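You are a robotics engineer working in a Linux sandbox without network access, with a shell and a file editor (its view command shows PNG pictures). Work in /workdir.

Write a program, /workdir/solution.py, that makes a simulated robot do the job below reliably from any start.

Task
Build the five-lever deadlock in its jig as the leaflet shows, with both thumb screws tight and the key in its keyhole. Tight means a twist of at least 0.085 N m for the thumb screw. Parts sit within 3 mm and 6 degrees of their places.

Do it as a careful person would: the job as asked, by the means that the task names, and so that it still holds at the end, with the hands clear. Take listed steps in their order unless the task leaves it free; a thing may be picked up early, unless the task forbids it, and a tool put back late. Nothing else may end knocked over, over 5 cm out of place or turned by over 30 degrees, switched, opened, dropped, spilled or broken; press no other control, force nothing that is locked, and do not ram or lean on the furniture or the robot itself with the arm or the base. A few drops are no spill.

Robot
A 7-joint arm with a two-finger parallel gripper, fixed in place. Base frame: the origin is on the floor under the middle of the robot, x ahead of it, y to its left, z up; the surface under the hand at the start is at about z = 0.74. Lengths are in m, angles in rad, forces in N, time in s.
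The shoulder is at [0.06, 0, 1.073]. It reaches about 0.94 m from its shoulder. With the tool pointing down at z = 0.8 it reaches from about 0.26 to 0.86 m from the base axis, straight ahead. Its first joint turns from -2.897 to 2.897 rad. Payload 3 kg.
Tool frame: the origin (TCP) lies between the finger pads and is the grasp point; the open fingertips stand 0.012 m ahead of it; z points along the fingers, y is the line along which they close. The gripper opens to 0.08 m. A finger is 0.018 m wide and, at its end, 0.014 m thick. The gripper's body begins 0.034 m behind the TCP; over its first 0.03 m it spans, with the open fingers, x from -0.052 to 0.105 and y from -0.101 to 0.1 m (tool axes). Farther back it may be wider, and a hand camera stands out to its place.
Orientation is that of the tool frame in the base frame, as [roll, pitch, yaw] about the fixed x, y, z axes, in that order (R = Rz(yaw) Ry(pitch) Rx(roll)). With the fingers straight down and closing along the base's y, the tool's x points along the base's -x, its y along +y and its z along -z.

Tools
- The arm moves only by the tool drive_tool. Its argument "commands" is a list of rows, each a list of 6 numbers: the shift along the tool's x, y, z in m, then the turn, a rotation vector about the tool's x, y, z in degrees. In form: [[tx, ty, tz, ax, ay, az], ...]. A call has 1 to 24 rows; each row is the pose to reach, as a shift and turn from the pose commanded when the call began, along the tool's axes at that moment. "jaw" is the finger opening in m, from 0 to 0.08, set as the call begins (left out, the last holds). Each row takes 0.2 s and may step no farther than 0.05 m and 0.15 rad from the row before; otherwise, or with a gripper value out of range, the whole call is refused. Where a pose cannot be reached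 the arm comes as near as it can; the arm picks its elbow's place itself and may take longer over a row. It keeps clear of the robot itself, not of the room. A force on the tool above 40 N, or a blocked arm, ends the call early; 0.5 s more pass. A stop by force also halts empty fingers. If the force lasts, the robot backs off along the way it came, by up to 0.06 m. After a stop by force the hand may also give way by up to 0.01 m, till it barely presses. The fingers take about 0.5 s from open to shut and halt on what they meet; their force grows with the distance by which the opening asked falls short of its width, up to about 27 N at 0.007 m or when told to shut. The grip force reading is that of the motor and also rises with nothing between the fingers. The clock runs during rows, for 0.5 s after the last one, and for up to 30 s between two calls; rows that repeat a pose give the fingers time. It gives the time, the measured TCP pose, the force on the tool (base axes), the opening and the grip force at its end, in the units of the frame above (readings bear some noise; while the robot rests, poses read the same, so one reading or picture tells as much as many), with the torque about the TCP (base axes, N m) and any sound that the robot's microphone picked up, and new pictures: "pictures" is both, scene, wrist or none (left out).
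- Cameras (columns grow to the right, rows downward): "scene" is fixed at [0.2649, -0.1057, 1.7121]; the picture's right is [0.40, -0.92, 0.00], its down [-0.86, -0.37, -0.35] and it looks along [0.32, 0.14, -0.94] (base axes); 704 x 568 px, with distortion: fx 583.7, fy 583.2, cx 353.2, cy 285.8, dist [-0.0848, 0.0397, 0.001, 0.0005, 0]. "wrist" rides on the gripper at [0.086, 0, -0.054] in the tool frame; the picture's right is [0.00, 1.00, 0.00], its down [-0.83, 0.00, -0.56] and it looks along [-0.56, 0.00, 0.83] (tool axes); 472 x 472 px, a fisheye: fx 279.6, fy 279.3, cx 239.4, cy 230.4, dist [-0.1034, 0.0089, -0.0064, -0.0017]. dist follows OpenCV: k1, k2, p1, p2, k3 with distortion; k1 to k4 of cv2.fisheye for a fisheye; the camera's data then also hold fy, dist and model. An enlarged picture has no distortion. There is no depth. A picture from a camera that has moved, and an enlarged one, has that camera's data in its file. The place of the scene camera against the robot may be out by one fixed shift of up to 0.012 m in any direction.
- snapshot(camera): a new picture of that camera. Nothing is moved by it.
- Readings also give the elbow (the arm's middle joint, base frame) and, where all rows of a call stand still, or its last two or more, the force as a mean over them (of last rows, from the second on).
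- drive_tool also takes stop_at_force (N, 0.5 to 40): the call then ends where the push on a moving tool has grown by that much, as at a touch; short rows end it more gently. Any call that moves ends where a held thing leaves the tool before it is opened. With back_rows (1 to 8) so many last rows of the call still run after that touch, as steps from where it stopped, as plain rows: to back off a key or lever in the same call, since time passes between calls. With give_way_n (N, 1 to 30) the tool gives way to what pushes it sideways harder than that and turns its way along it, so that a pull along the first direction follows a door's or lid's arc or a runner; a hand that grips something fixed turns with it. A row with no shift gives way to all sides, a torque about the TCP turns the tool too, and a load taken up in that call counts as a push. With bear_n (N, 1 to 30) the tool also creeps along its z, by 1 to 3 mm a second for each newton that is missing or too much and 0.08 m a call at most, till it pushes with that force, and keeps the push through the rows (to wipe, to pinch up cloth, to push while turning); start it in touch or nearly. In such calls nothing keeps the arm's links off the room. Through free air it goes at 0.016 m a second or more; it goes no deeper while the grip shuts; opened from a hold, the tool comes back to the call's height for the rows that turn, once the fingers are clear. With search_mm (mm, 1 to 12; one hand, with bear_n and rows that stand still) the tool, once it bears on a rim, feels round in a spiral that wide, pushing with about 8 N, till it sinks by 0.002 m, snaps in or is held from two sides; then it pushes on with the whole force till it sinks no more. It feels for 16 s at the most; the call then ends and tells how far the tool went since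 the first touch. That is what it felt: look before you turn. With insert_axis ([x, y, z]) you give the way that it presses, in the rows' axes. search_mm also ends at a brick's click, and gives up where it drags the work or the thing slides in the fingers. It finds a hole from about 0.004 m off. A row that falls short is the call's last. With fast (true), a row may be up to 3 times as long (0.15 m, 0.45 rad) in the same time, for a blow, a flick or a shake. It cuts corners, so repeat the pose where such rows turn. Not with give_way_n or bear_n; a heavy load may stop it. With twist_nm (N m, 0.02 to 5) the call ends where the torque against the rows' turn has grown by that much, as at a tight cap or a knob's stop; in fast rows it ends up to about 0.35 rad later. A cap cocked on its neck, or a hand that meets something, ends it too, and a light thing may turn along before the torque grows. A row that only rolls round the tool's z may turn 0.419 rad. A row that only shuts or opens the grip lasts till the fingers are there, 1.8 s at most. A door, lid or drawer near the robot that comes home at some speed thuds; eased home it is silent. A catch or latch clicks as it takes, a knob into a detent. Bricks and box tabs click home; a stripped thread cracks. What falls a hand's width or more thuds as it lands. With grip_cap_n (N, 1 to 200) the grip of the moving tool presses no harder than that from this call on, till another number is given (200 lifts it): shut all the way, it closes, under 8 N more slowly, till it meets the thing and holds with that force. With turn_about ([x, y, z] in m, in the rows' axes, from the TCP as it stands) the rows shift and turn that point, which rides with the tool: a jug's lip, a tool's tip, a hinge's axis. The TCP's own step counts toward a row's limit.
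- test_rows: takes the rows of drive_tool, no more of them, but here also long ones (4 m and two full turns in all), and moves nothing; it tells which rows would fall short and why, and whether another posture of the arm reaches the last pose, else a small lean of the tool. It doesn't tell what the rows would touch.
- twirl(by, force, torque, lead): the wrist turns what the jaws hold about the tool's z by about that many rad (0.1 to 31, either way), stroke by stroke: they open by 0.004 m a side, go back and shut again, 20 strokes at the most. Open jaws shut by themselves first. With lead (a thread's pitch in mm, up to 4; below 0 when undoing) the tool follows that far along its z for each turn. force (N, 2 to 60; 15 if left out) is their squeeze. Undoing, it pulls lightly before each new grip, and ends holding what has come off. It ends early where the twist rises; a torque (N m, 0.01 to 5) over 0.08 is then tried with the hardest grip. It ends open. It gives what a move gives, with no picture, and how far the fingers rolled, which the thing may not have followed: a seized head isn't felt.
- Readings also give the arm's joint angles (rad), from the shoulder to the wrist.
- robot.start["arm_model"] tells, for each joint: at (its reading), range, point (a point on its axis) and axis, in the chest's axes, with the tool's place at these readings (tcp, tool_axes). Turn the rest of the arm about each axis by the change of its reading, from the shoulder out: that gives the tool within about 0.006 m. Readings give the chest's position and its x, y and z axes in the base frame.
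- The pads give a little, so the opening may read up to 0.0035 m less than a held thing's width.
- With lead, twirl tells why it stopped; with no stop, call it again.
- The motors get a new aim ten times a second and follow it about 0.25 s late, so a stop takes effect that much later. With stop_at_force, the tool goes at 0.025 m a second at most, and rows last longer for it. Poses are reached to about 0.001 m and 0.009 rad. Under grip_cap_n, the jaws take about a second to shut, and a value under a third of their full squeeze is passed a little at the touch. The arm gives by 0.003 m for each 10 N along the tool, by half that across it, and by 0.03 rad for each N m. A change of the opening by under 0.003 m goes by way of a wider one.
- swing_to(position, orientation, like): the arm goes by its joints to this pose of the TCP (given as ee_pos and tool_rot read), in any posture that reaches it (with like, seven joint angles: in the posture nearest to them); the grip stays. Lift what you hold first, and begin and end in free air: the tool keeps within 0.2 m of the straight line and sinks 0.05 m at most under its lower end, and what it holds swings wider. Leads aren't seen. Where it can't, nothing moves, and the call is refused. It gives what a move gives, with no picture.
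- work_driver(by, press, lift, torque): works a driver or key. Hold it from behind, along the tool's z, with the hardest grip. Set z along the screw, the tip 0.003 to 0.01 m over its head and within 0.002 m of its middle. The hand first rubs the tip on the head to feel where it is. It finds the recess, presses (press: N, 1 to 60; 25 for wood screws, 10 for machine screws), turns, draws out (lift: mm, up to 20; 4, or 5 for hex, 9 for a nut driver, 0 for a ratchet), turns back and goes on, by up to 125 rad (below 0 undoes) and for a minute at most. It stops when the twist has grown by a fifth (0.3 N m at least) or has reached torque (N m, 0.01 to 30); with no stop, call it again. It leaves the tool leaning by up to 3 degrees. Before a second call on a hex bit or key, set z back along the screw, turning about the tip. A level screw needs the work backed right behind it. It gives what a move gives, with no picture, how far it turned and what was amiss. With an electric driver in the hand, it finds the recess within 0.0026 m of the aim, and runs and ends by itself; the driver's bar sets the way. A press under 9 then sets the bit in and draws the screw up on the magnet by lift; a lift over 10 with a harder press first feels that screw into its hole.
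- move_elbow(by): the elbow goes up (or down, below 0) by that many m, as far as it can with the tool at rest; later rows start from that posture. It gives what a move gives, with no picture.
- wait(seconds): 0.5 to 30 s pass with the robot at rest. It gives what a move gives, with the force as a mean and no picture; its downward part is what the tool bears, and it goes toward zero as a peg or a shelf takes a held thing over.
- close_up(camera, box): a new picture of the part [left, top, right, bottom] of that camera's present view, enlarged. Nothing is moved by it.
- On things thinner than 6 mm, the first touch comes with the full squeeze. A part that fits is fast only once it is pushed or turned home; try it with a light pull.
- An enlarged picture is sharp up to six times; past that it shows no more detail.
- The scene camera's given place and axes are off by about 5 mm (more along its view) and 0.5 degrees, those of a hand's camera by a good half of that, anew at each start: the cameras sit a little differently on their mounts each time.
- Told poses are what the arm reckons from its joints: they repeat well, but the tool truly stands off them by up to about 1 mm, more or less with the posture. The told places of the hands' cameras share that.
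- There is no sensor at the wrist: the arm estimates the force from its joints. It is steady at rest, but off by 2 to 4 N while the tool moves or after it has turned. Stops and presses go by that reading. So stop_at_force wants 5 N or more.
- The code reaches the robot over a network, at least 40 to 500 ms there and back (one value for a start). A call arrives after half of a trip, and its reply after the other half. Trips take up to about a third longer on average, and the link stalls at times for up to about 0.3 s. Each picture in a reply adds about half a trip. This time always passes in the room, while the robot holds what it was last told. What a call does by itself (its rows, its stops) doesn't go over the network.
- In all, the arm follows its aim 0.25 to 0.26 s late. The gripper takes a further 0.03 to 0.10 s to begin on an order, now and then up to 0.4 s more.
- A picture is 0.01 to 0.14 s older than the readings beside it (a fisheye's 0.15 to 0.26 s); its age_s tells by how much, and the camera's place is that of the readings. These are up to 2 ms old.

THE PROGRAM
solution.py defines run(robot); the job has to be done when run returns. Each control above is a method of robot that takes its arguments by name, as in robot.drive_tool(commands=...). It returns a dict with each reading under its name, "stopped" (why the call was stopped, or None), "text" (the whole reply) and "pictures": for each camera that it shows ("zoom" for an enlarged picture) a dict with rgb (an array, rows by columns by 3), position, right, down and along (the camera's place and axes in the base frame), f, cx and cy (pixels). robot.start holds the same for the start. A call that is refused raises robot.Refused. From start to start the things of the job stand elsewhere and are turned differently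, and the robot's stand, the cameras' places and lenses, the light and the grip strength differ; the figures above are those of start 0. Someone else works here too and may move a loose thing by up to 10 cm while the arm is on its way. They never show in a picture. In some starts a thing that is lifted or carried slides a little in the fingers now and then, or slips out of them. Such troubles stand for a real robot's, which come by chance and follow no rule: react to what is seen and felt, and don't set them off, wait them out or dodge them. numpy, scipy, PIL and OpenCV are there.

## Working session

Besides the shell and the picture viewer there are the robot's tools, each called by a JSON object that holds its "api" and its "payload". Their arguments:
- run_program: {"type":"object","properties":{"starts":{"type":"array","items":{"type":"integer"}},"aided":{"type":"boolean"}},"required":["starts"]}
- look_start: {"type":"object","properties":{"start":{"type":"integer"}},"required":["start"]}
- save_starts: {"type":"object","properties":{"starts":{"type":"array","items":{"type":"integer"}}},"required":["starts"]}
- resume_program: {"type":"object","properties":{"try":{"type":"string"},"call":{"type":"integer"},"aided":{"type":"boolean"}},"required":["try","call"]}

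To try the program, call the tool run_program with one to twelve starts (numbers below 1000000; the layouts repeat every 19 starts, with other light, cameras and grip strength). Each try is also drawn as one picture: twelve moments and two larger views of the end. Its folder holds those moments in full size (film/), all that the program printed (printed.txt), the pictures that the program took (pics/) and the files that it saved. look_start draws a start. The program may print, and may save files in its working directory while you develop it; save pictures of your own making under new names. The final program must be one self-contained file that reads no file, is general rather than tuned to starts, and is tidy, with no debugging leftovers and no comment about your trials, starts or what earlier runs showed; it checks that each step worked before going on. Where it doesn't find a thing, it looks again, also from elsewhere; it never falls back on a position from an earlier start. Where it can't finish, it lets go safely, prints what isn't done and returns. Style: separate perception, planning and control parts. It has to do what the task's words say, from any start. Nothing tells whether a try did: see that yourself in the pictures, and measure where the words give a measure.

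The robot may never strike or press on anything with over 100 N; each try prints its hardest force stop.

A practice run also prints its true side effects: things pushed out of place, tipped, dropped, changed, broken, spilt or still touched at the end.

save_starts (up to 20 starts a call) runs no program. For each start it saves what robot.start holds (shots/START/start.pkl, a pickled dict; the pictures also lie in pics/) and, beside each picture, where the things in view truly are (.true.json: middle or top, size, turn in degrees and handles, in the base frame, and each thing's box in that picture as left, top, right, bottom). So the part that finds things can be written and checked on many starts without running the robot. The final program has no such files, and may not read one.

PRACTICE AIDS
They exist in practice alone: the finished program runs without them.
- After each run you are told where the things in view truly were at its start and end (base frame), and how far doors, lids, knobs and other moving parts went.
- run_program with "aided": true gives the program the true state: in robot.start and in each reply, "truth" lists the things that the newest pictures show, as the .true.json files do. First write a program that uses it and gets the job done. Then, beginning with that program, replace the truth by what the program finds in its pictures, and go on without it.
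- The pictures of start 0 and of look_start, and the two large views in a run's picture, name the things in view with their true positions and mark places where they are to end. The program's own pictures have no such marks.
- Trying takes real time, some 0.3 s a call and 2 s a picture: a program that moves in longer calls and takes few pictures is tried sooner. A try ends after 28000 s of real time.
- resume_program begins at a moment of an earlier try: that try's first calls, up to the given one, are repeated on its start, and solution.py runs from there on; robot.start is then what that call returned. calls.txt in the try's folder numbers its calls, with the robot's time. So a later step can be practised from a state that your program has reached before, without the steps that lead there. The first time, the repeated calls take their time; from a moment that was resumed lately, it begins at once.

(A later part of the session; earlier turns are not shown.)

```bash
cd /workdir && cat src/d_plan.py
```

```text
# =============================================================================
# Planning
# =============================================================================

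DOWN = frame(np.diag([-1.0, 1.0, -1.0]))
WRIST_MIDDLE = 45.0    # the tool's yaw against the arm's heading with the last joint in mid range
NEEDED_ROOM = 1.2      # between the fingers and what they must not touch
KEY_PLAY = 3.5         # how many degrees the key can lean in its holder


class Trouble(Exception):
    """The job cannot go on."""


def tool_pose(position, yaw, pointing=-EZ):
    return shift(*position) @ swing(-EZ, pointing) @ turn(EZ, yaw) @ DOWN


def tool_yaw(tool):
    """The tool's yaw, counted so that the wrist can go from any value to any other."""
    middle = heading(tool[:3, 3]) + WRIST_MIDDLE
    return middle + wrap(heading(-(swing(tool[:3, 2], -EZ) @ tool)[:3, 0]) - middle)


def raised(pose, height):
    return shift(z=height) @ pose


def line(start, end, stride, degrees):
    """Poses on the straight way from start to end, at most that far apart."""
    a, b = (np.r_[pose[:3, 3], tool_yaw(pose), pose[:3, 2]] for pose in (start, end))
    turning = abs(b[3] - a[3]) + 1.5 * angle(a[4:], b[4:])
    count = int(max(np.linalg.norm(b[:3] - a[:3]) / stride, turning / degrees)) + 1
    return [tool_pose(p[:3], p[3], unit(p[4:])) for p in np.linspace(a, b, count + 1)[1:]]


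class Kinematics:
    """The arm's postures with the elbow straight up."""

    JOINT_MARGIN = 0.15
    LEAST_ELBOW_BEND = 0.6

    def __init__(self, model, chest, tool):
        self.rest, self.tool = np.array(model["at"]), tool
        self.low, self.high = (np.array(model["range"]) + (self.JOINT_MARGIN, -self.JOINT_MARGIN)).T
        self.low[3] = self.LEAST_ELBOW_BEND
        self.points = apply(chest, 1000 * np.array(model["point"]))
        self.axes = unit(np.array(model["axis"]) @ chest[:3, :3].T)

    def forward(self, joints):
        """The tool's pose, and a point and a direction for each joint."""
        motion, points, axes = np.eye(4), [], []
        for point, axis, change in zip(self.points, self.axes, joints - self.rest):
            points.append(apply(motion, point))
            axes.append(motion[:3, :3] @ axis)
            rotation = cv2.Rodrigues(axis * change)[0]
            motion = motion @ frame(rotation, point - rotation @ point)
        return motion @ self.tool, np.array(points), np.array(axes)

    def solve(self, tool):
        """Joint angles that reach the pose well inside their ranges, or None."""
        azimuth = heading(tool[:3, 3] - self.points[0])
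        joints = np.radians([azimuth, 30, 0, 110, 0, 40, azimuth - tool_yaw(tool)])
        free = [0, 1, 3, 4, 5, 6]
        for _ in range(25):
            pose, points, axes = self.forward(joints)
            miss = step_between(pose, tool) * (1, 1, 1, 300, 300, 300)
            if np.linalg.norm(miss) < 1:
                return joints if np.all((self.low < joints) & (joints < self.high)) else None
            slopes = np.c_[np.cross(axes, pose[:3, 3] - points), 300 * axes][free]
            step = np.linalg.solve(slopes @ slopes.T + 30 * np.eye(6), slopes @ miss)
            joints[free] += step / max(1, np.abs(step).max() / 0.5)
        return None


class World:
    """What is known of the things round the jig."""

    AMPLE = 6.0           # more room than this makes no difference
    HAND_MARGIN = 3.0     # the hand's body keeps that much farther off than the fingers

    def __init__(self, kinematics):
        self.kinematics = kinematics
        self.station = self.leaflet = None
        self.sightings, self.built, self.failed_grips = {}, [], []

    def place(self, x, y, z=0.0):
        return apply(self.station, (x, y, z))

    @property
    def facing(self):
        """The tool yaw at which the hand camera looks toward the leaflet."""
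        return heading(self.station[:3, 1])

    def base_of(self, part):
        """The thing whose pose tells where this part belongs."""
        if part in (LOCK_CASE, BOLT_KEEP):
            return Thing(JIG, self.station)
        return self.sightings[COVER_PLATE if part.shape in (SCREW, KEY) else LOCK_CASE]

    def seat(self, part):
        base = self.base_of(part)
        return shift(*base.pose[:2, 3], self.station[2, 3]) @ turn(EZ, heading(base.pose[:3, 0])) @ part.seat

    def is_seated(self, part, highest=1.3):
        seat, seen = self.seat(part), self.sightings[part]
        *aside, above = seen.middle - apply(seat, part.shape.middle)
        turned = 0 if part.round else separation(seat, seen.pose)[1]
        return np.linalg.norm(aside) < 2.5 and -2 < above < highest and seen.tilt < 3 + highest and turned < 5

    def scenery(self, *without):
        """The things that may hide a part."""
        return [Thing(JIG, self.station), Thing(TRAYS, self.station), *self.cutouts(*without)]

    def cutouts(self, *without):
        """The things that could be mistaken for a part."""
        return [self.leaflet, *[seen for part, seen in self.sightings.items() if part not in without]]

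    def obstacles(self, *without):
        return [Thing(BENCH, self.station), Thing(NEIGHBOURS, self.station),
                Thing(LEAFLET, self.leaflet.pose @ shift(y=-6)), *self.scenery(*without)]

    def room(self, tool, gap, things, load=None):
        """The room that each thing leaves to the hand, and to its load (a Thing in the tool frame)."""
        joints = self.kinematics.solve(tool)
        if joints is None:
            return np.full(len(things), -np.inf)
        wrist = shift(*self.kinematics.forward(joints)[1][5])
        bodies = [(Thing(fingers(round(gap)), tool), 0), (Thing(HAND, tool), self.HAND_MARGIN),
                  (Thing(WRIST, wrist), self.HAND_MARGIN)]
        if load:
            bodies.append((Thing(load.shape, tool @ load.pose), 0))
        return np.array([min(thing.clearance(body, margin + self.AMPLE) - margin for body, margin in bodies)
                         for thing in things])


def lifted(world, tool, gap, load, height):
    """The tool pose, raised if need be till fingers and load are that high above the jig."""
    lowest = min(Thing(fingers(round(gap)), tool).bottom, Thing(HAND, tool).bottom,
                 Thing(load.shape, tool @ load.pose).bottom if load else np.inf)
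    return raised(tool, max(world.station[2, 3] + height - lowest, 0))


CARRY_HEIGHTS = 40, 60, 85, 130


def plan_route(world, start, end, gap, load=None, without=()):
    """Corners of a free way: up, across and down, drawing back from the leaflet if need be."""
    things = world.obstacles(*without)

    def drawn_back(tool):
        x, y, z = apply(inverse(world.station), tool[:3, 3])
        return frame(tool[:3, :3], world.place(np.clip(x, -170, 170), min(y, 0), z))

    def room(corners):
        return min(world.room(tool, gap, things, load).min()
                   for a, b in zip(corners, corners[1:]) for tool in line(a, b, 20, 10))

    routes = []
    for height, roundabout in product(CARRY_HEIGHTS, (False, True)):
        up, over = (lifted(world, tool, gap, load, height) for tool in (start, end))
        corners = [up, drawn_back(up), drawn_back(over), over] if roundabout else [up, over]
        routes.append((room(corners), [*corners, end]))
        if routes[-1][0] >= world.AMPLE - 1:
            break
    best_room, corners = max(routes, key=lambda route: route[0])
    if best_room < 0:
        raise Trouble("there is no free way for the hand")
    return corners


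def viewpoint(point, yaw, mount, distance, slant):
    """The tool pose at which the hand camera sees the point from that far and that many degrees off the vertical."""
    eye = point + distance * apply(turn(EZ, yaw) @ turn(EY, -slant), EZ)
    return tool_pose(eye, yaw) @ shift(*-mount[:3, 3])


def plan_views(world, point, mount, turned, distance):
    """Two free tool poses from which the hand camera sees the point from different sides."""
    things, tools = world.obstacles(), []
    for side in (-1, 1):
        options = (viewpoint(point, world.facing + swerve + side * 45, mount, distance + back, 27)
                   for back in (0, 40, 100) for swerve in (turned, turned / 2, 0, -side * 25))
        tools += [next((tool for tool in options if world.room(tool, 80, things).min() >= world.AMPLE), None)]
    return [tool for tool in tools if tool is not None]


@dataclass(eq=False)
class Transfer:
    """grip: the tool's pose in the part's frame; the part is let go by fall above goal."""

    part: Part
    pinch: Pinch
    grip: np.ndarray
    source: np.ndarray
    goal: np.ndarray
    cost: float
    opening: float = 0.0
    fall: float = 0.0
    blockers: tuple = ()

    @property
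    def release_gap(self):
        return self.pinch.width + 6


def approach(tool):
    """The way up that passes between the open fingers."""
    return unit(EZ - tool[:3, 1] * tool[2, 1])


def grips(pinch, pose):
    """Tool poses in the frame of a part that lies at pose. A slanted hand holds with its pads' lower corner."""
    for side, tilt, skew in product((1, -1), pinch.tilts, pinch.skews):
        closing = side * pinch.axis
        grip = frame(np.column_stack([np.cross(closing, -EZ), closing, -EZ]), pinch.point) @ turn(EX, skew) @ turn(EY, tilt)
        slope, _, steepness = (pose @ grip)[2, :3]
        if steepness < -0.6:
            aside = np.clip(15 * slope, -4.5, 4.5) if tilt else 0
            corner = abs(slope) * (PAD_HALF_WIDTH - abs(aside)) if tilt else 0
            lower_side = abs(np.sin(np.radians(skew))) * pinch.width / 2
            yield grip @ shift(aside, 0, (corner - pinch.depth) / steepness + lower_side - FINGERTIP)


def spins(part, pose):
    """The poses that come to the same for this part; a round part that lies has its y axis level."""
    if not part.round:
        return [pose]
    level = pose @ turn(EZ, heading(pose[2, :2]))
    return [level @ turn(EZ, d) for d in range(0, 360, 20 if abs(pose[2, 2]) > 0.95 else 180)]


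def least_fall(world, tool, gap, things, longest):
    """By how much the tool has to stay above this pose for the fingers to open freely; None if by too much."""
    fall = 0.0
    while fall <= longest:
        lack = NEEDED_ROOM - world.room(raised(tool, fall), gap, things).min()
        if lack <= 0:
            return fall
        fall += max(lack, 0.2)
    return None


class TransferPlanner:
    """Finds the easiest way to take a part from source to one of some goals."""

    SOFT_TOUCH = 1.8    # room is measured with the fingers that much higher, as they may brush what the part lies on
    LONGEST_FALL = 12.0
    SHORTLIST = 12

    def __init__(self, world, part, source):
        self.world, self.part, self.source = world, part, source
        self.things = np.array(world.obstacles(part))
        loose = {seen: other for other, seen in world.sightings.items() if other not in world.built}
        self.owners = np.array([loose.get(thing) for thing in self.things])
        self.fixed = np.array([owner in (None, LEVER_KEY) for owner in self.owners])
        self.picks = {}

    def best(self, goals, final):
        feasible = {}
        for transfer in sorted(self._candidates(goals, final), key=lambda candidate: candidate.cost):
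            if id(transfer.grip) not in feasible and self._assess(transfer, self.part.fall if final else self.LONGEST_FALL):
                feasible[id(transfer.grip)] = transfer
            if sum(not option.blockers for option in feasible.values()) >= self.SHORTLIST:
                break
        return min(feasible.values(), key=lambda option: option.cost, default=None)

    def _candidates(self, goals, final):
        part = self.part
        sources = spins(part, self.source)
        sources = sources[:(len(sources) + 1) // 2]
        if part is LEVER_KEY:
            sources += [sources[0] @ turn(EY, lean) for lean in (KEY_PLAY, -KEY_PLAY)]
        for (rank, pinch), source in product(enumerate(part.pinches), sources):
            for grip in grips(pinch, source) if pinch.final or not final else ():
                cost = 3 * min(rank, 3) + 30 * abs(grip[2, 1]) + self._strain(source @ grip)
                cost += sum(8 for tool in self.world.failed_grips if max(separation(tool, source @ grip)) < 6)
                for k, goal in enumerate(goals):
                    for spun in spins(part, goal):
                        if (spun @ grip)[2, 2] < -0.3:
                            yield Transfer(part, pinch, grip, source, spun, cost + 0.2 * k + self._strain(spun @ grip))

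    @staticmethod
    def _strain(tool):
        return (angle(tool[:3, 2], -EZ) / 25) ** 2 + ((tool_yaw(tool) - heading(tool[:3, 3]) - 20) / 100) ** 2

    def _pick_room(self, tool, width):
        """The opening that leaves most room, and that room."""
        key = tool.round(2).tobytes()
        if key not in self.picks:
            options = []
            for spare in (14, 9, 5):
                room = np.min([self.world.room(shift(*back * approach(tool)) @ tool, width + spare, self.things)
                               for back in (self.SOFT_TOUCH, 20)], axis=0)
                room[0] = min(room[0], spare / 2)
                options.append((width + spare, room))
                if room.min() >= spare / 2 - 2 or room.min() < -8:
                    break
            self.picks[key] = max(options, key=lambda option: option[1].min().round(1))
        return self.picks[key]

    def _assess(self, transfer, longest_fall):
        """Fills in the transfer's details; False if something fixed is in its way."""
        transfer.opening, pick_room = self._pick_room(transfer.source @ transfer.grip, transfer.pinch.width)
        if pick_room[self.fixed].min() < NEEDED_ROOM:
            return False
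        tool, gap = transfer.goal @ transfer.grip, transfer.release_gap
        transfer.fall = least_fall(self.world, tool, gap, self.things[self.fixed], longest_fall)
        if transfer.fall is None:
            return False
        release_room = self.world.room(raised(tool, transfer.fall), gap, self.things)
        landed = Thing(self.part.shape, transfer.goal)
        landing_room = [self.world.AMPLE if fixed else thing.clearance(landed, self.world.AMPLE)
                        for thing, fixed in zip(self.things, self.fixed)]
        room = np.min([pick_room, release_room, landing_room], axis=0)
        transfer.blockers = tuple(self.owners[(room < 1.5) & ~self.fixed])
        transfer.cost += 20 * len(transfer.blockers) + 0.3 * transfer.fall
        transfer.cost += 0.5 * (self.world.AMPLE - np.clip([pick_room, release_room], 0, self.world.AMPLE)).sum()
        return True


def parking_spot(world, part):
    """The nearest free place on the bench in front of the jig."""
    now, others, wanted = world.sightings[part].middle, world.scenery(part), part.shape.radius + 35
    spots = [world.place(x, y, BENCH_TOP) for x in range(-200, 201, 25) for y in range(-240, -99, 20)]
    spots = [spot for spot in spots if np.linalg.norm(spot[:2]) > 420 and np.linalg.norm(spot - now) > 25]
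    return min(spots, key=lambda spot: (-min(thing.distance(spot[None], wanted) for thing in others),
                                        np.linalg.norm(spot - now) + 3 * max(np.linalg.norm(spot[:2]) - 620, 0)))


def plan_parking(world, part, wanted_next):
    """A transfer to the free bench, where the part is righted as far as the hand can do it in one go."""
    seen, spot = world.sightings[part], parking_spot(world, part)
    planner, righting = TransferPlanner(world, part, seen.pose), unit(np.cross(seen.pose[:3, 2], EZ))
    axes = [righting] if seen.tilt < 150 else [sign * seen.pose[:3, k] for k in (0, 1) for sign in (1, -1)]
    for left in (0, 90, 110) if part.shape in (SCREW, KEY) else (0, 12, 30, 55, 72, 90):
        goals = []
        for axis, yaw in product(axes, (0, 45, -45, 90, -90, 135, -135, 180)):
            attitude = turn(axis, seen.tilt - left) @ frame(seen.pose[:3, :3]) @ shift(*-part.shape.middle)
            attitude = turn(EZ, heading(world.station[:3, 0]) - heading(attitude[:3, 0]) + yaw) @ attitude
            goals.append(raised(shift(*spot) @ attitude, -Thing(part.shape, attitude).bottom))
        if wanted_next and left == 90:
            goals = [goal for goal in goals if plan_insertion(world, part, goal)] or goals
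        transfer = left < seen.tilt + 15 and planner.best(goals, False)
        if transfer:
            return transfer
    return None


def plan_insertion(world, part, source):
    return TransferPlanner(world, part, source).best([world.seat(part)], True)


def plan_twirl(world, screw):
    """The lowest tool pose over the screw at which the open fingers can go all the way round."""
    middle = apply(world.seat(screw), screw.pinches[0].point)
    tools = [tool_pose(middle + 6 * EZ, heading(middle) + yaw) for yaw in range(100, -61, -20)]
    falls = [least_fall(world, tool, 24, world.obstacles(screw), 6) for tool in tools]
    return raised(tools[0], max(6 if fall is None else fall for fall in falls))
```

```bash
cd /workdir && cat src/e_control.py; cat dev/x3.py dev/hooks.py
```

```text
# =============================================================================
# Control
# =============================================================================


class Mishap(Exception):
    """Something went amiss that a fresh look and a new try may put right."""


class Bump(Mishap):
    """The arm was stopped by a force."""


class Arm:
    """Moves the tool. pose is where it was measured, aim where the last command should bring it in free air."""

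    ROWS_PER_CALL = 20
    LEARNING = np.array([0.5, 0.5, 0.5, 0.2, 0.2, 0.2])    # the share of a miss that the next move makes up for
    TOUCH = 1.3                                            # a larger miss than this means that the tool is held up

    def __init__(self, robot):
        self.robot = robot
        self._note(robot.start)
        chest = frame(np.array(robot.start["chest axes"]).T, 1000 * np.array(robot.start["chest position"]))
        self.kinematics = Kinematics(robot.start["arm_model"], chest, self.pose)

    def _note(self, reply, aim=None):
        rotation = Rotation.from_euler("xyz", reply["tool_rot"]).as_matrix()
        self.pose = frame(rotation, 1000 * np.array(reply["ee_pos"]))
        self.force, self.joints = np.array(reply["contact_force"]), np.array(reply["joint angles"])
        self.gap = 1000 * reply["finger_gap"]
        self.aim = self.pose if aim is None or reply["stopped"] else aim
        miss = step_between(self.aim, self.pose)
        self.held_up = miss[2] > self.TOUCH
        if not self.held_up:
            self.aim = nudged(self.aim, self.LEARNING * miss)
        return reply

    def _call(self, control, aim=None, **arguments):
        try:
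            return self._note(control(**arguments), aim)
        except self.robot.Refused as refusal:
            raise Mishap(str(refusal)) from None

    def drive(self, poses, rest=1, gap=None, **options):
        """One row for each pose, then some at rest."""
        poses = [*poses, *[poses[-1]] * rest]
        if gap is not None:
            options["jaw"] = float(np.clip(gap, 0, 80)) / 1000
        for first in range(0, len(poses), self.ROWS_PER_CALL):
            batch = poses[first:first + self.ROWS_PER_CALL]
            steps = [step_between(np.eye(4), inverse(self.aim) @ pose) for pose in batch]
            rows = [[*(step[:3] / 1000).tolist(), *np.degrees(step[3:]).tolist()] for step in steps]
            stopped = self._call(self.robot.drive_tool, batch[-1], commands=rows, **options)["stopped"]
            if stopped:
                raise (Bump if "force" in stopped else Mishap)(stopped)

    def move(self, *corners, stride=35.0, **options):
        legs = zip((self.aim, *corners), corners)
        self.drive([pose for start, end in legs for pose in line(start, end, stride, 7.5)], **options)

    def ease_to(self, target, stride=2.5):
        """Goes there step by step; False if something holds the tool up on the way."""
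        for pose in line(self.aim, target, stride, 5):
            try:
                self.drive([pose])
            except Bump:
                return False
            if self.held_up:
                return False
        return True

    def feel_way_to(self, target):
        """Lowers the tool; where a slope holds it up, it goes the way that the slope pushes it."""
        free = self.force
        for _ in range(3):
            arrived = self.ease_to(target, 2)
            push = (self.force - free) * (1, 1, 0)
            if arrived or np.linalg.norm(push) < 3 or self.pose[2, 3] < target[2, 3] + 1:
                return
            aside = shift(*0.6 * unit(push))
            target = aside @ target
            self.drive([aside @ self.pose])

    def settle(self, target, tolerance=0.35):
        """Makes up for what friction has left undone of a move."""
        for _ in range(5):
            if separation(self.pose, target)[0] < tolerance or not self.ease_to(target):
                break

    def relax(self):
        """Takes the push off whatever holds the tool up."""
        if self.held_up:
            self.drive([self.pose])

    def set_gap(self, gap):
        self.drive([self.aim], rest=3, gap=gap)

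    def straighten_elbow(self):
        joints = self.kinematics.solve(self.aim)
        if joints is not None:
            angles = Rotation.from_matrix(self.aim[:3, :3]).as_euler("xyz")
            self._call(self.robot.swing_to, position=(self.aim[:3, 3] / 1000).tolist(), orientation=angles.tolist(),
                       like=joints.tolist())

    def twirl(self, by, torque, lead):
        """Turns what stands between the fingers. Gives how far they went, and whether the torque was reached."""
        reply = self._call(self.robot.twirl, by=by, force=20, torque=torque, lead=lead)
        return reply["fingers rolled"], "torque asked for" in (reply["stopped"] or "")


class Cameras:
    """Takes enlarged pictures and turns them into views. mount is the hand camera's pose in the tool frame."""

    def __init__(self, robot, arm):
        self.robot, self.arm = robot, arm
        self.lenses = robot.start["pictures"]
        self.mount = inverse(arm.pose) @ camera_pose(self.lenses["wrist"])
        self.bench_colour = 1.0

    def _enlarge(self, camera, box):
        height, width = self.lenses[camera]["rgb"].shape[:2]
        box = np.clip(np.round(box), [0, 0, 40, 40], [width - 41, height - 41, width - 1, height - 1])
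        return self.robot.close_up(camera=camera, box=box.astype(int).tolist())["pictures"]["zoom"]

    def overview(self):
        picture = self._enlarge("scene", [0, 0, np.inf, np.inf])
        return View(picture, camera_pose(picture), bench_colour(picture["rgb"]))

    def look(self, point, radius):
        """What the hand camera shows within radius of the point."""
        lens = self.lenses["wrist"]
        matrix = np.array([[lens["f"], 0, lens["cx"]], [0, lens["fy"], lens["cy"]], [0, 0, 1]])
        rim = apply(inverse(self.arm.pose @ self.mount), point) + radius * np.array([EX, -EX, EY, -EY])
        pixels = cv2.fisheye.projectPoints(rim[None], np.zeros(3), np.zeros(3), matrix, np.array(lens["dist"]))[0][0]
        picture = self._enlarge("wrist", [*pixels.min(0), *pixels.max(0)])
        tool = self.arm.pose
        hand = Thing(fingers(round(self.arm.gap)), tool), Thing(PALM, tool)
        return View(picture, tool @ self.mount, self.bench_colour, tool, hand)

    def look_at_pads(self):
        views = [self.look(apply(self.arm.pose, (0, y, 3)), 22) for y in (-46, 46)]
        for view in views:
            view.hand = ()
        return views

def _t(self, screw):
    arm = self.arm
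    tool = plan_twirl(self.world, screw)
    self.travel(raised(tool, 18), gap=24)
    arm.ease_to(tool)
    for k in range(30):
        grip = k not in (3, 4, 28, 29)
        arm.settle(tool, .5)
        if grip: arm.drive([arm.aim], rest=5, gap=0, grip_cap_n=200 if k > 21 or k in (8, 9, 10) else 20)
        T = [_LOG[-1][2]['wrist_torque'][2]]; Y = []
        for a, b in ((0, 50), (50, 100), (100, 150)):
            arm.drive([tool @ turn(EZ, d) for d in np.linspace(a, b, 5)[1:]], rest=3); r = _LOG[-1][2]
            T.append(r['wrist_torque'][2]); Y.append(round(np.degrees(step_between(tool @ turn(EZ, b), arm.pose)[5]), 2).item())
        NOTE(f"stroke {k} {T} {Y} g{r['grip_force']}", None, [], self, tool @ turn(EZ, 150))
        arm.set_gap(24)
        arm.drive([tool @ turn(EZ, d) for d in np.linspace(150, 0, 9)[1:]])
    raise Trouble('end')
Fitter.tighten = _t


# ---- dev hooks
import pickle, traceback, time
np.set_printoptions(precision=1, suppress=True, linewidth=200)
_N = [0]; _LOG = []
def overlay(v,things,k=1.0,txt='',others=(),gam=.75):
    im=cv2.resize((255*(np.clip(v.rgb[...,::-1],0,255)/255.)**gam).astype('u1'),None,fx=k,fy=k,interpolation=cv2.INTER_CUBIC if k>1 else cv2.INTER_AREA)
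    for t in things:
        e=t.shape.edges_seen_from(apply(inverse(t.pose),v.eye),300)
        if not len(e): continue
        ok=v.shows(apply(t.pose,e.lifted),others)
        for p,o in zip(v.project(apply(t.pose,e.point)),ok):
            if abs(p).max()<5e3: cv2.circle(im,tuple(np.round(((p+.5)*k-.5)*16).astype(int).tolist()),11,(0,255,0) if o else (0,0,255),-1,cv2.LINE_AA,4)
    cv2.putText(im,txt,(3,18),0,.7,(0,255,255),2);return im
def NOTE(txt, found=None, views=(), job=None, ref=None, axes=None):
    _N[0] += 1; job = job or _JOB[0]; arm = job.arm
    J = job.world.station if job.world.station is not None else np.eye(4)
    s = f"{_N[0]} c{len(_LOG)} {txt}"
    def rel(a, b, ax):
        d = step_between(a, b); return f"{d[:3] @ ax[:3,:3]}{np.degrees(d[3:]) @ ax[:3,:3]}"
    if found is not None:
        L = inverse(J) @ found.pose
        s += f" e{found.edges:.2f} f{found.faces:.2f} " + (f"{L[:3,3]} y{heading(L[:3,0]):.1f} t{found.tilt:.1f}" if ref is None else "d" + rel(ref, found.pose, axes))
    elif ref is not None:
        s += f" err{rel(ref, arm.pose, J)} F{arm.force @ J[:3,:3]} gap {arm.gap:.1f}"
    open('notes.txt', 'a').write(' '.join(s.split()).replace('[ ','[').replace(' ]',']') + '\n')
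    for k, v in enumerate(views):
        cv2.imwrite(f'n{_N[0]:03d}_{k}.jpg', overlay(v, [found] if found is not None else [], 1, f"{_N[0]} {txt}"))
class _Rec:
    def __init__(s, r): s._r = r; s.start = r.start; s.Refused = r.Refused; s.t = 0
    def __getattr__(s, n):
        f = getattr(s._r, n)
        def g(**kw):
            try: r = f(**kw)
            except s.Refused as e:
                _LOG.append((n, kw, str(e))); NOTE(f'REFUSED {n} {e}'); raise
            _LOG.append((n, kw, r)); s.t = r.get('time', s.t)
            if r.get('stopped') and 'asked for' not in r['stopped']: NOTE(f"STOPPED {n} {r['stopped'][:140 if n=='twirl' else 70]} F{r.get('contact_force')}")
            for k in r:
                if 'sound' in k or 'hear' in k: NOTE(f"SOUND {k} {r[k]}")
            return r
        return g
_JOB = [None]; _init = Job.__init__
def _i(self, robot): _JOB[0] = self; _init(self, robot)
Job.__init__ = _i
_run = run
def run(robot):
    r = _Rec(robot); t = time.process_time()
    try: _run(r)
    except Exception: print(traceback.format_exc()[-500:])
    print(f'sim {r.t:.0f} s, cpu {time.process_time()-t:.0f} s, {len(_LOG)} calls')
    pickle.dump((robot.start, _LOG), open('log.pkl', 'wb'))
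_plan = Job.plan
def _p(self, part, *a):
    w = self.world
    pickle.dump((w.station, w.leaflet.pose, {p.name: s.pose for p, s in w.sightings.items()}, [p.name for p in w.built], part.name, {k: v for k, v in self.arm.robot.start.items() if k != 'pictures'}), open(f'w{_N[0]:03d}.pkl', 'wb'))
    r = _plan(self, part, *a); tr = r[-1] if isinstance(r, tuple) else r
    NOTE(f"PLAN {describe(tr, w)}")
    return r
def describe(tr, w):
    return f"{tr.part.name} to {apply(inverse(w.station),tr.goal[:3,3]).round()} p{tr.part.pinches.index(tr.pinch)} cost{tr.cost:.0f} o{tr.opening-tr.pinch.width:.0f} f{tr.fall:.1f} t{angle((tr.source@tr.grip)[:3,2],-EZ):.0f}/{angle((tr.goal@tr.grip)[:3,2],-EZ):.0f} y{tool_yaw(tr.source@tr.grip)-w.facing:.0f}/{tool_yaw(tr.goal@tr.grip)-w.facing:.0f} {[b.name for b in tr.blockers] or ''}"
Job.plan = _p

_mount = Job.mount
def _m(self, part):
    w, c, a = self.world, self.cameras, self.arm
    lens = {k: {**v, 'rgb': v['rgb'].shape} for k, v in c.lenses.items()}
    pickle.dump(dict(J=w.station, L=w.leaflet.pose, S={p.name: s.pose for p, s in w.sightings.items()}, B=[p.name for p in w.built], cam=(c.mount, None, c.bench_colour), lens=lens, arm=(None, a.aim), start={k: v for k, v in a.robot.start.items() if k not in ('pictures', 'truth')}), open(f's{LEAFLET_ORDER.index(part):02d}_{len(_LOG)}.pkl', 'wb'))
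    return _mount(self, part)
Job.mount = _m
```

```bash
cd /workdir && cat src/f_job.py
```

```text
# =============================================================================
# The job
# =============================================================================


class Scout:
    """Moves the hand about the station to look, and keeps the world up to date."""

    FOUND = 0.42     # the least quality of a close sighting that is believed
    LIKELY = 0.3     # the least that is worth a close look

    def __init__(self, arm, cameras, world):
        self.arm, self.cameras, self.world = arm, cameras, world

    def travel(self, tool, gap=None, load=None, without=()):
        corners = plan_route(self.world, self.arm.aim, tool, gap or self.arm.gap, load, without)
        self.arm.move(*corners, gap=gap, rest=2, stride=25 if load else 40)

    def stand_back(self):
        self.travel(tool_pose(self.world.place(0, -80, 260), self.world.facing), gap=80)

    def tend_elbow(self):
        if abs(self.arm.joints[2]) > 0.5:
            self.stand_back()
            if abs(self.arm.joints[2]) > 0.3:
                self.arm.straighten_elbow()

    def find_station(self):
        """By the scene camera; the arm steps aside if it hides too much."""
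        arm = self.arm
        high = raised(arm.pose, max(BENCH_HEIGHT + 360 - arm.pose[2, 3], 0))
        arm.move(high, gap=80)
        for aside in (0, 35, 70, 35, 0, -35, -70):
            arm.move(turn(EZ, aside) @ high)
            self.world.station = find_station(self.cameras.overview())
            if self.world.station is not None:
                self.world.leaflet = Thing(LEAFLET, self.world.station @ shift(0, 170, BENCH_TOP))
                arm.move(turn(EZ, aside / 2) @ high, high, tool_pose(self.world.place(0, -40, 350), self.world.facing))
                return
        raise Trouble("the jig cannot be found")

    def calibrate(self):
        """Finds the jig exactly, and how the hand camera and the fingers truly sit on the wrist."""
        world, cameras = self.world, self.cameras
        for turned in (0, -20, 20):
            self.tend_elbow()
            self.travel(viewpoint(world.place(15, 0), world.facing + turned, cameras.mount, 300, 15))
            cameras.bench_colour = bench_colour(cameras.look(world.place(15, 0), 220).rgb)
            offset = find_pads(cameras.look_at_pads())
            if offset is not None:
                cameras.mount = shift(*-offset) @ cameras.mount
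            view = cameras.look(world.place(15, 0), 125)
            world.station = fit(JIG, world.station, [view], (), slack((15, 15, 0.1), (0.01, 0.01, 2)), 30).pose
            middle, views = world.place(15, 0), []
            for yaw in (-90, 0, 160, 90):
                self.travel(viewpoint(middle, heading(middle) + yaw + turned / 2, cameras.mount, 210, 22))
                views.append(cameras.look(middle, 100))
            jig, correction = calibrate(world.station, views)
            NOTE("jig", jig, views, self)
            if jig.edges > 0.5:
                cameras.mount = cameras.mount @ correction
                offset = find_pads(cameras.look_at_pads())
                NOTE(f"offset {offset} z {jig.pose[2, 3]:.1f}")
                if offset is not None and np.linalg.norm(offset * (1, 1, 0.3)) < 1.5:
                    world.station, cameras.mount = raised(jig.pose, offset[2]), shift(*-offset) @ cameras.mount
                    return
        raise Trouble("the hand camera cannot make out the jig")

    def survey(self, tumbled=False):
        """Looks for all loose parts from high up."""
        world, views = self.world, []
        for x in (-200, 0, 200):
            self.travel(tool_pose(world.place(0.8 * x, 0, 330), world.facing), gap=80)
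            views += [self.cameras.look(world.place(x, y), 135) for y in (-190, 0, 190)]
        world.leaflet = find_leaflet(views, world.station) or world.leaflet
        world.sightings = {part: world.sightings[part] for part in world.built}
        holder = world.station @ shift(*KEY_HOLDER, TRAY_TOP)
        for part in EASIEST_TO_SEE_FIRST:
            if part not in world.built:
                chart = Chart(views, world.station @ shift(z=-4), (350, 300), world.cutouts())
                found = part is LEVER_KEY and fit(KEY, holder, chart.views_of(holder[:3, 3], 40), world.scenery(),
                                                  slack((2, 2, 1), (2, 2, 5)), 4)
                if not found or found.quality < 0.4:
                    found = search(part, chart, world.scenery(), tumbled=tumbled)
                NOTE("survey " + part.name, found, chart.views_of(found.middle, 30)[:1], self)
                if found.quality > self.LIKELY:
                    world.sightings[part] = found

    def views_of(self, point, radius, turned=0, distance=175):
        tools = plan_views(self.world, point, self.cameras.mount, turned, distance)
        views = []
        for tool in sorted(tools, key=lambda tool: separation(self.arm.pose, tool)[1]):
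            self.travel(tool, gap=80)
            views.append(self.cameras.look(point, radius))
        return views

    def inspect(self, part, turned=0):
        """A close look from two sides at where the part is thought to be."""
        world, last = self.world, self.world.sightings[part]
        views = self.views_of(last.middle, part.shape.radius + 14, turned)
        if not views:
            return None
        chart = Chart(views, shift(*last.middle[:2], last.bottom), [part.shape.radius + 25] * 2)
        found = search(part, chart, world.scenery(part), [last.pose])
        found = fit(part.shape, found.pose, views, world.scenery(part), slack((2, 2, 2), (4, 4, 4)), 2)
        NOTE("inspect " + part.name, found, views, self)
        return found if found.quality > self.FOUND else None

    def look_around(self, part):
        """Searches within a hand's span of where the part was last seen."""
        world = self.world
        middle = np.r_[world.sightings.pop(part).middle[:2], world.station[2, 3] - 4]
        views = self.views_of(middle, part.shape.radius + 105, distance=290)
        for uncovered in ([], [other for other in world.built if other.shape is not part.shape]) if views else ():
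            chart = Chart(views, shift(*middle), [part.shape.radius + 115] * 2, world.cutouts(*uncovered))
            found = search(part, chart, world.scenery(), tumbled=True)
            NOTE("around " + part.name, found, chart.views, self)
            if found.quality > 0.4:
                world.sightings[part] = found
                return

    def locate(self, part):
        """Finds the part exactly, searching ever more widely if it is not where it was."""
        for widening, turned in enumerate((0, 30, -30, 60)):
            if widening == 1 and part in self.world.sightings:
                self.look_around(part)
            elif widening:
                self.survey(tumbled=widening > 1)
            found = part in self.world.sightings and self.inspect(part, turned)
            if found:
                self.world.sightings[part] = found
                return
        raise Trouble(f"the {part.name} cannot be found")


class Fitter:
    """Handles the parts. While one is in the fingers, held is that part in the tool frame."""

    CLEARLY_SEEN = 0.35    # the share of a part's edges that a single view has to bear out
    TORQUE = 0.13          # N m, safely above the 0.085 that counts as tight
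    THREAD_PITCH = 0.8

    def __init__(self, arm, cameras, world, travel):
        self.arm, self.cameras, self.world, self.travel = arm, cameras, world, travel
        self.transfer = self.held = None

    def check_hold(self):
        """Sees how the part sits in the fingers; gives how far it has slid since the last look."""
        part, before = self.transfer.part, self.held
        view = self.cameras.look(apply(self.arm.pose, before.middle), part.shape.radius + 8)
        found = find_in_hand(before, view, self.world.scenery(part))
        NOTE("in hand " + part.name, Sighting(part.shape, view.tool @ found.pose, found.edges, found.faces), [view], self, view.tool @ before.pose, view.tool)
        if found.edges < self.CLEARLY_SEEN:
            raise Mishap(f"the {part.name} does not sit in the fingers as it should")
        self.held = found
        return np.linalg.norm(found.pose[:3, 3] - before.pose[:3, 3])

    def pick(self, transfer):
        arm, world, part = self.arm, self.world, transfer.part
        seen, up = world.sightings[part], approach(transfer.source @ transfer.grip)
        self.travel(shift(*30 * up) @ transfer.source @ transfer.grip, gap=transfer.opening)
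        view = self.cameras.look(seen.middle, part.shape.radius + 8)
        now = fit(part.shape, seen.pose, [view], world.scenery(part), slack((2, 2, 0.1), (0.1, 0.1, 2)), 4)
        NOTE("hover " + part.name, now, [view], self, seen.pose, view.tool)
        if now.edges < self.CLEARLY_SEEN or np.linalg.norm(now.middle - seen.middle) > 3:
            raise Mishap(f"the {part.name} is no longer where it was")
        source = shift(*now.middle - seen.middle) @ transfer.source
        tool = source @ transfer.grip
        arm.move(shift(*20 * up) @ tool, rest=0)
        if arm.ease_to(shift(*3 * up) @ tool, 4) and arm.ease_to(tool, 1.2):
            arm.settle(tool, 0.6)
        if separation(arm.pose, tool)[0] > 2:
            raise Mishap(f"the fingers cannot get at the {part.name}")
        arm.relax()
        self.transfer, self.held = transfer, Thing(part.shape, inverse(arm.pose) @ source)
        arm.set_gap(0)
        NOTE("gripped", None, [], self, tool)
        if abs(arm.gap - transfer.pinch.width + 1.2) > 3:
            raise Mishap(f"the fingers have missed the {part.name}")
        arm.move(shift(*25 * up) @ tool, stride=6, rest=2)
        self.check_hold()

    def let_go(self, pose):
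        """Opens the fingers and draws them back. The part is expected to come to rest at pose."""
        arm, transfer = self.arm, self.transfer
        self.world.sightings[transfer.part] = Sighting(transfer.part.shape, pose)
        self.transfer = self.held = None
        arm.relax()
        arm.set_gap(max(transfer.release_gap, arm.gap + 6))
        arm.move(shift(*25 * approach(arm.aim)) @ arm.aim, stride=8, rest=0)

    def set_down(self, tool):
        """Carries the part to this tool pose, or till it rests on something above it, and lets go."""
        self.travel(raised(tool, 20), load=self.held, without=[self.transfer.part])
        self.arm.ease_to(tool)
        self.let_go(self.arm.pose @ self.held.pose)

    def set_aside(self, transfer):
        self.pick(transfer)
        self.set_down(raised(transfer.goal @ transfer.grip, transfer.fall - 0.5))

    def line_up(self):
        """The tool pose that seats the held part, by a picture from here of what it goes into."""
        world, part = self.world, self.transfer.part
        base = world.base_of(part)
        view = self.cameras.look(base.middle, base.shape.radius + 5)
        others = [thing for thing in world.cutouts(part) if thing is not base]
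        others.append(Thing(part.shape, view.tool @ self.held.pose))
        seen = fit(base.shape, base.pose, [view], others, slack((1.5, 1.5, 0.3), (0.1, 0.1, 0.4)), 3)
        NOTE("base", seen, [view], self, base.pose, view.tool)
        return seen.pose @ inverse(base.pose) @ self.transfer.goal @ inverse(self.held.pose)

    def insert(self, transfer):
        arm, world, part = self.arm, self.world, transfer.part
        self.pick(transfer)
        self.travel(raised(transfer.goal, part.entry + 8) @ inverse(self.held.pose), load=self.held, without=[part])
        self.check_hold()
        for nudge in (0, 0, 0.7, -0.7, 1.4, -1.4):
            tool = self.line_up()
            tool = shift(*nudge * unit(np.cross(tool[:3, 1], EZ))) @ tool
            fall = least_fall(world, tool, transfer.release_gap, world.obstacles(part), part.fall + 0.5)
            if fall is None:
                raise Mishap(f"the {part.name} sits too awkwardly in the fingers")
            arm.ease_to(raised(tool, part.entry + 4), 4)
            arm.ease_to(raised(tool, part.entry + 1))
            arm.settle(raised(tool, part.entry + 1))
            NOTE("above", None, [], self, tool)
            arm.feel_way_to(raised(tool, fall))
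            NOTE(f"down {fall:.1f} {arm.held_up}", None, [], self, tool)
            height = arm.pose[2, 3] - tool[2, 3]
            arm.relax()
            slid = self.check_hold()
            if height < part.fall + 0.7 and (slid < 1.2 or part.entry - height > 6 + slid):
                self.let_go(transfer.goal)
                return
            arm.move(raised(arm.aim, part.entry + 8 - height), stride=5, rest=2)
            self.check_hold()
        raise Mishap(f"the {part.name} does not go in")

    def recover(self):
        """After a mishap: a part still held goes back to where it came from, and the hand draws off."""
        arm, transfer = self.arm, self.transfer
        if transfer and arm.gap < 0.3 * transfer.pinch.width - 1:
            fallen = arm.pose @ self.held.pose
            self.world.sightings[transfer.part] = Sighting(transfer.part.shape, raised(fallen, transfer.source[2, 3] - fallen[2, 3]))
            self.transfer = self.held = None
        if not self.transfer:
            arm.move(shift(*25 * approach(arm.aim)) @ arm.aim, stride=8)
        elif separation(arm.pose, transfer.source @ transfer.grip)[0] < 8:
            self.let_go(transfer.source)
        else:
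            self.set_down(raised(transfer.source @ transfer.grip, 0.5))

    def tighten(self, screw):
        """Turns the screw down a few strokes at a time, till it withstands the torque twice running."""
        arm = self.arm
        tool = plan_twirl(self.world, screw)
        self.travel(raised(tool, 18), gap=24)
        withstood = 0
        for _ in range(14):
            centred = frame(tool_pose(tool[:3, 3], tool_yaw(arm.aim))[:3, :3], tool[:3, 3])
            arm.ease_to(raised(centred, 0.8))
            arm.settle(raised(centred, 0.8))
            rolled, reached = arm.twirl(7.8, self.TORQUE, self.THREAD_PITCH)
            NOTE(f"twirl {rolled} {reached}", None, [], self, tool)
            withstood = withstood + 1 if reached else 0
            if withstood == 2:
                break
        arm.move(raised(arm.aim, 25), stride=8)
        if withstood < 2:
            raise Mishap(f"the {screw.name} does not come tight")


class Job:
    TRIES = 8

    def __init__(self, robot):
        self.arm = Arm(robot)
        self.cameras, self.world = Cameras(robot, self.arm), World(self.arm.kinematics)
        self.scout = Scout(self.arm, self.cameras, self.world)
        self.fitter = Fitter(self.arm, self.cameras, self.world, self.scout.travel)

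    def plan(self, part):
        """The next step toward seating the part: it goes in, or it or a thing in its way is set aside."""
        world = self.world
        transfer = plan_insertion(world, part, world.sightings[part].pose)
        if transfer and not transfer.blockers:
            return self.fitter.insert, transfer
        for _ in range(3):
            mover = transfer.blockers[0] if transfer else part
            if mover is not part:
                self.scout.locate(mover)
            transfer = plan_parking(world, mover, mover is part)
            if not transfer:
                break
            if not transfer.blockers:
                return self.fitter.set_aside, transfer
        raise Trouble(f"the hand cannot get at the {mover.name}")

    def advance(self, part):
        """Looks at the part and takes the step that it needs; True once it needs none."""
        self.scout.tend_elbow()
        self.scout.locate(part)
        if part.round and self.world.is_seated(part, part.fall):
            self.fitter.tighten(part)
            self.world.sightings[part] = Sighting(SCREW, self.world.seat(part))
            self.scout.locate(part)
            return self.world.is_seated(part)
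        if self.world.is_seated(part):
            return True
        action, transfer = self.plan(part)
        action(transfer)
        return False

    def mount(self, part):
        for _ in range(self.TRIES):
            try:
                if self.advance(part):
                    NOTE("seat " + part.name, self.world.sightings[part], [], self, self.world.seat(part), self.world.station)
                    self.world.built.append(part)
                    return
            except Mishap as mishap:
                NOTE(f"MISHAP {mishap}")
                self.make_safe()
        raise Trouble(f"the {part.name} will not go in")

    def make_safe(self):
        for _ in range(3):
            with suppress(Mishap):
                self.fitter.recover()
                return
        raise Trouble("the hand cannot be got free")

    def build(self):
        self.scout.find_station()
        self.scout.calibrate()
        self.scout.survey()
        for part in LEAFLET_ORDER:
            self.mount(part)
        self.scout.stand_back()


def run(robot):
    Job(robot).build()
```

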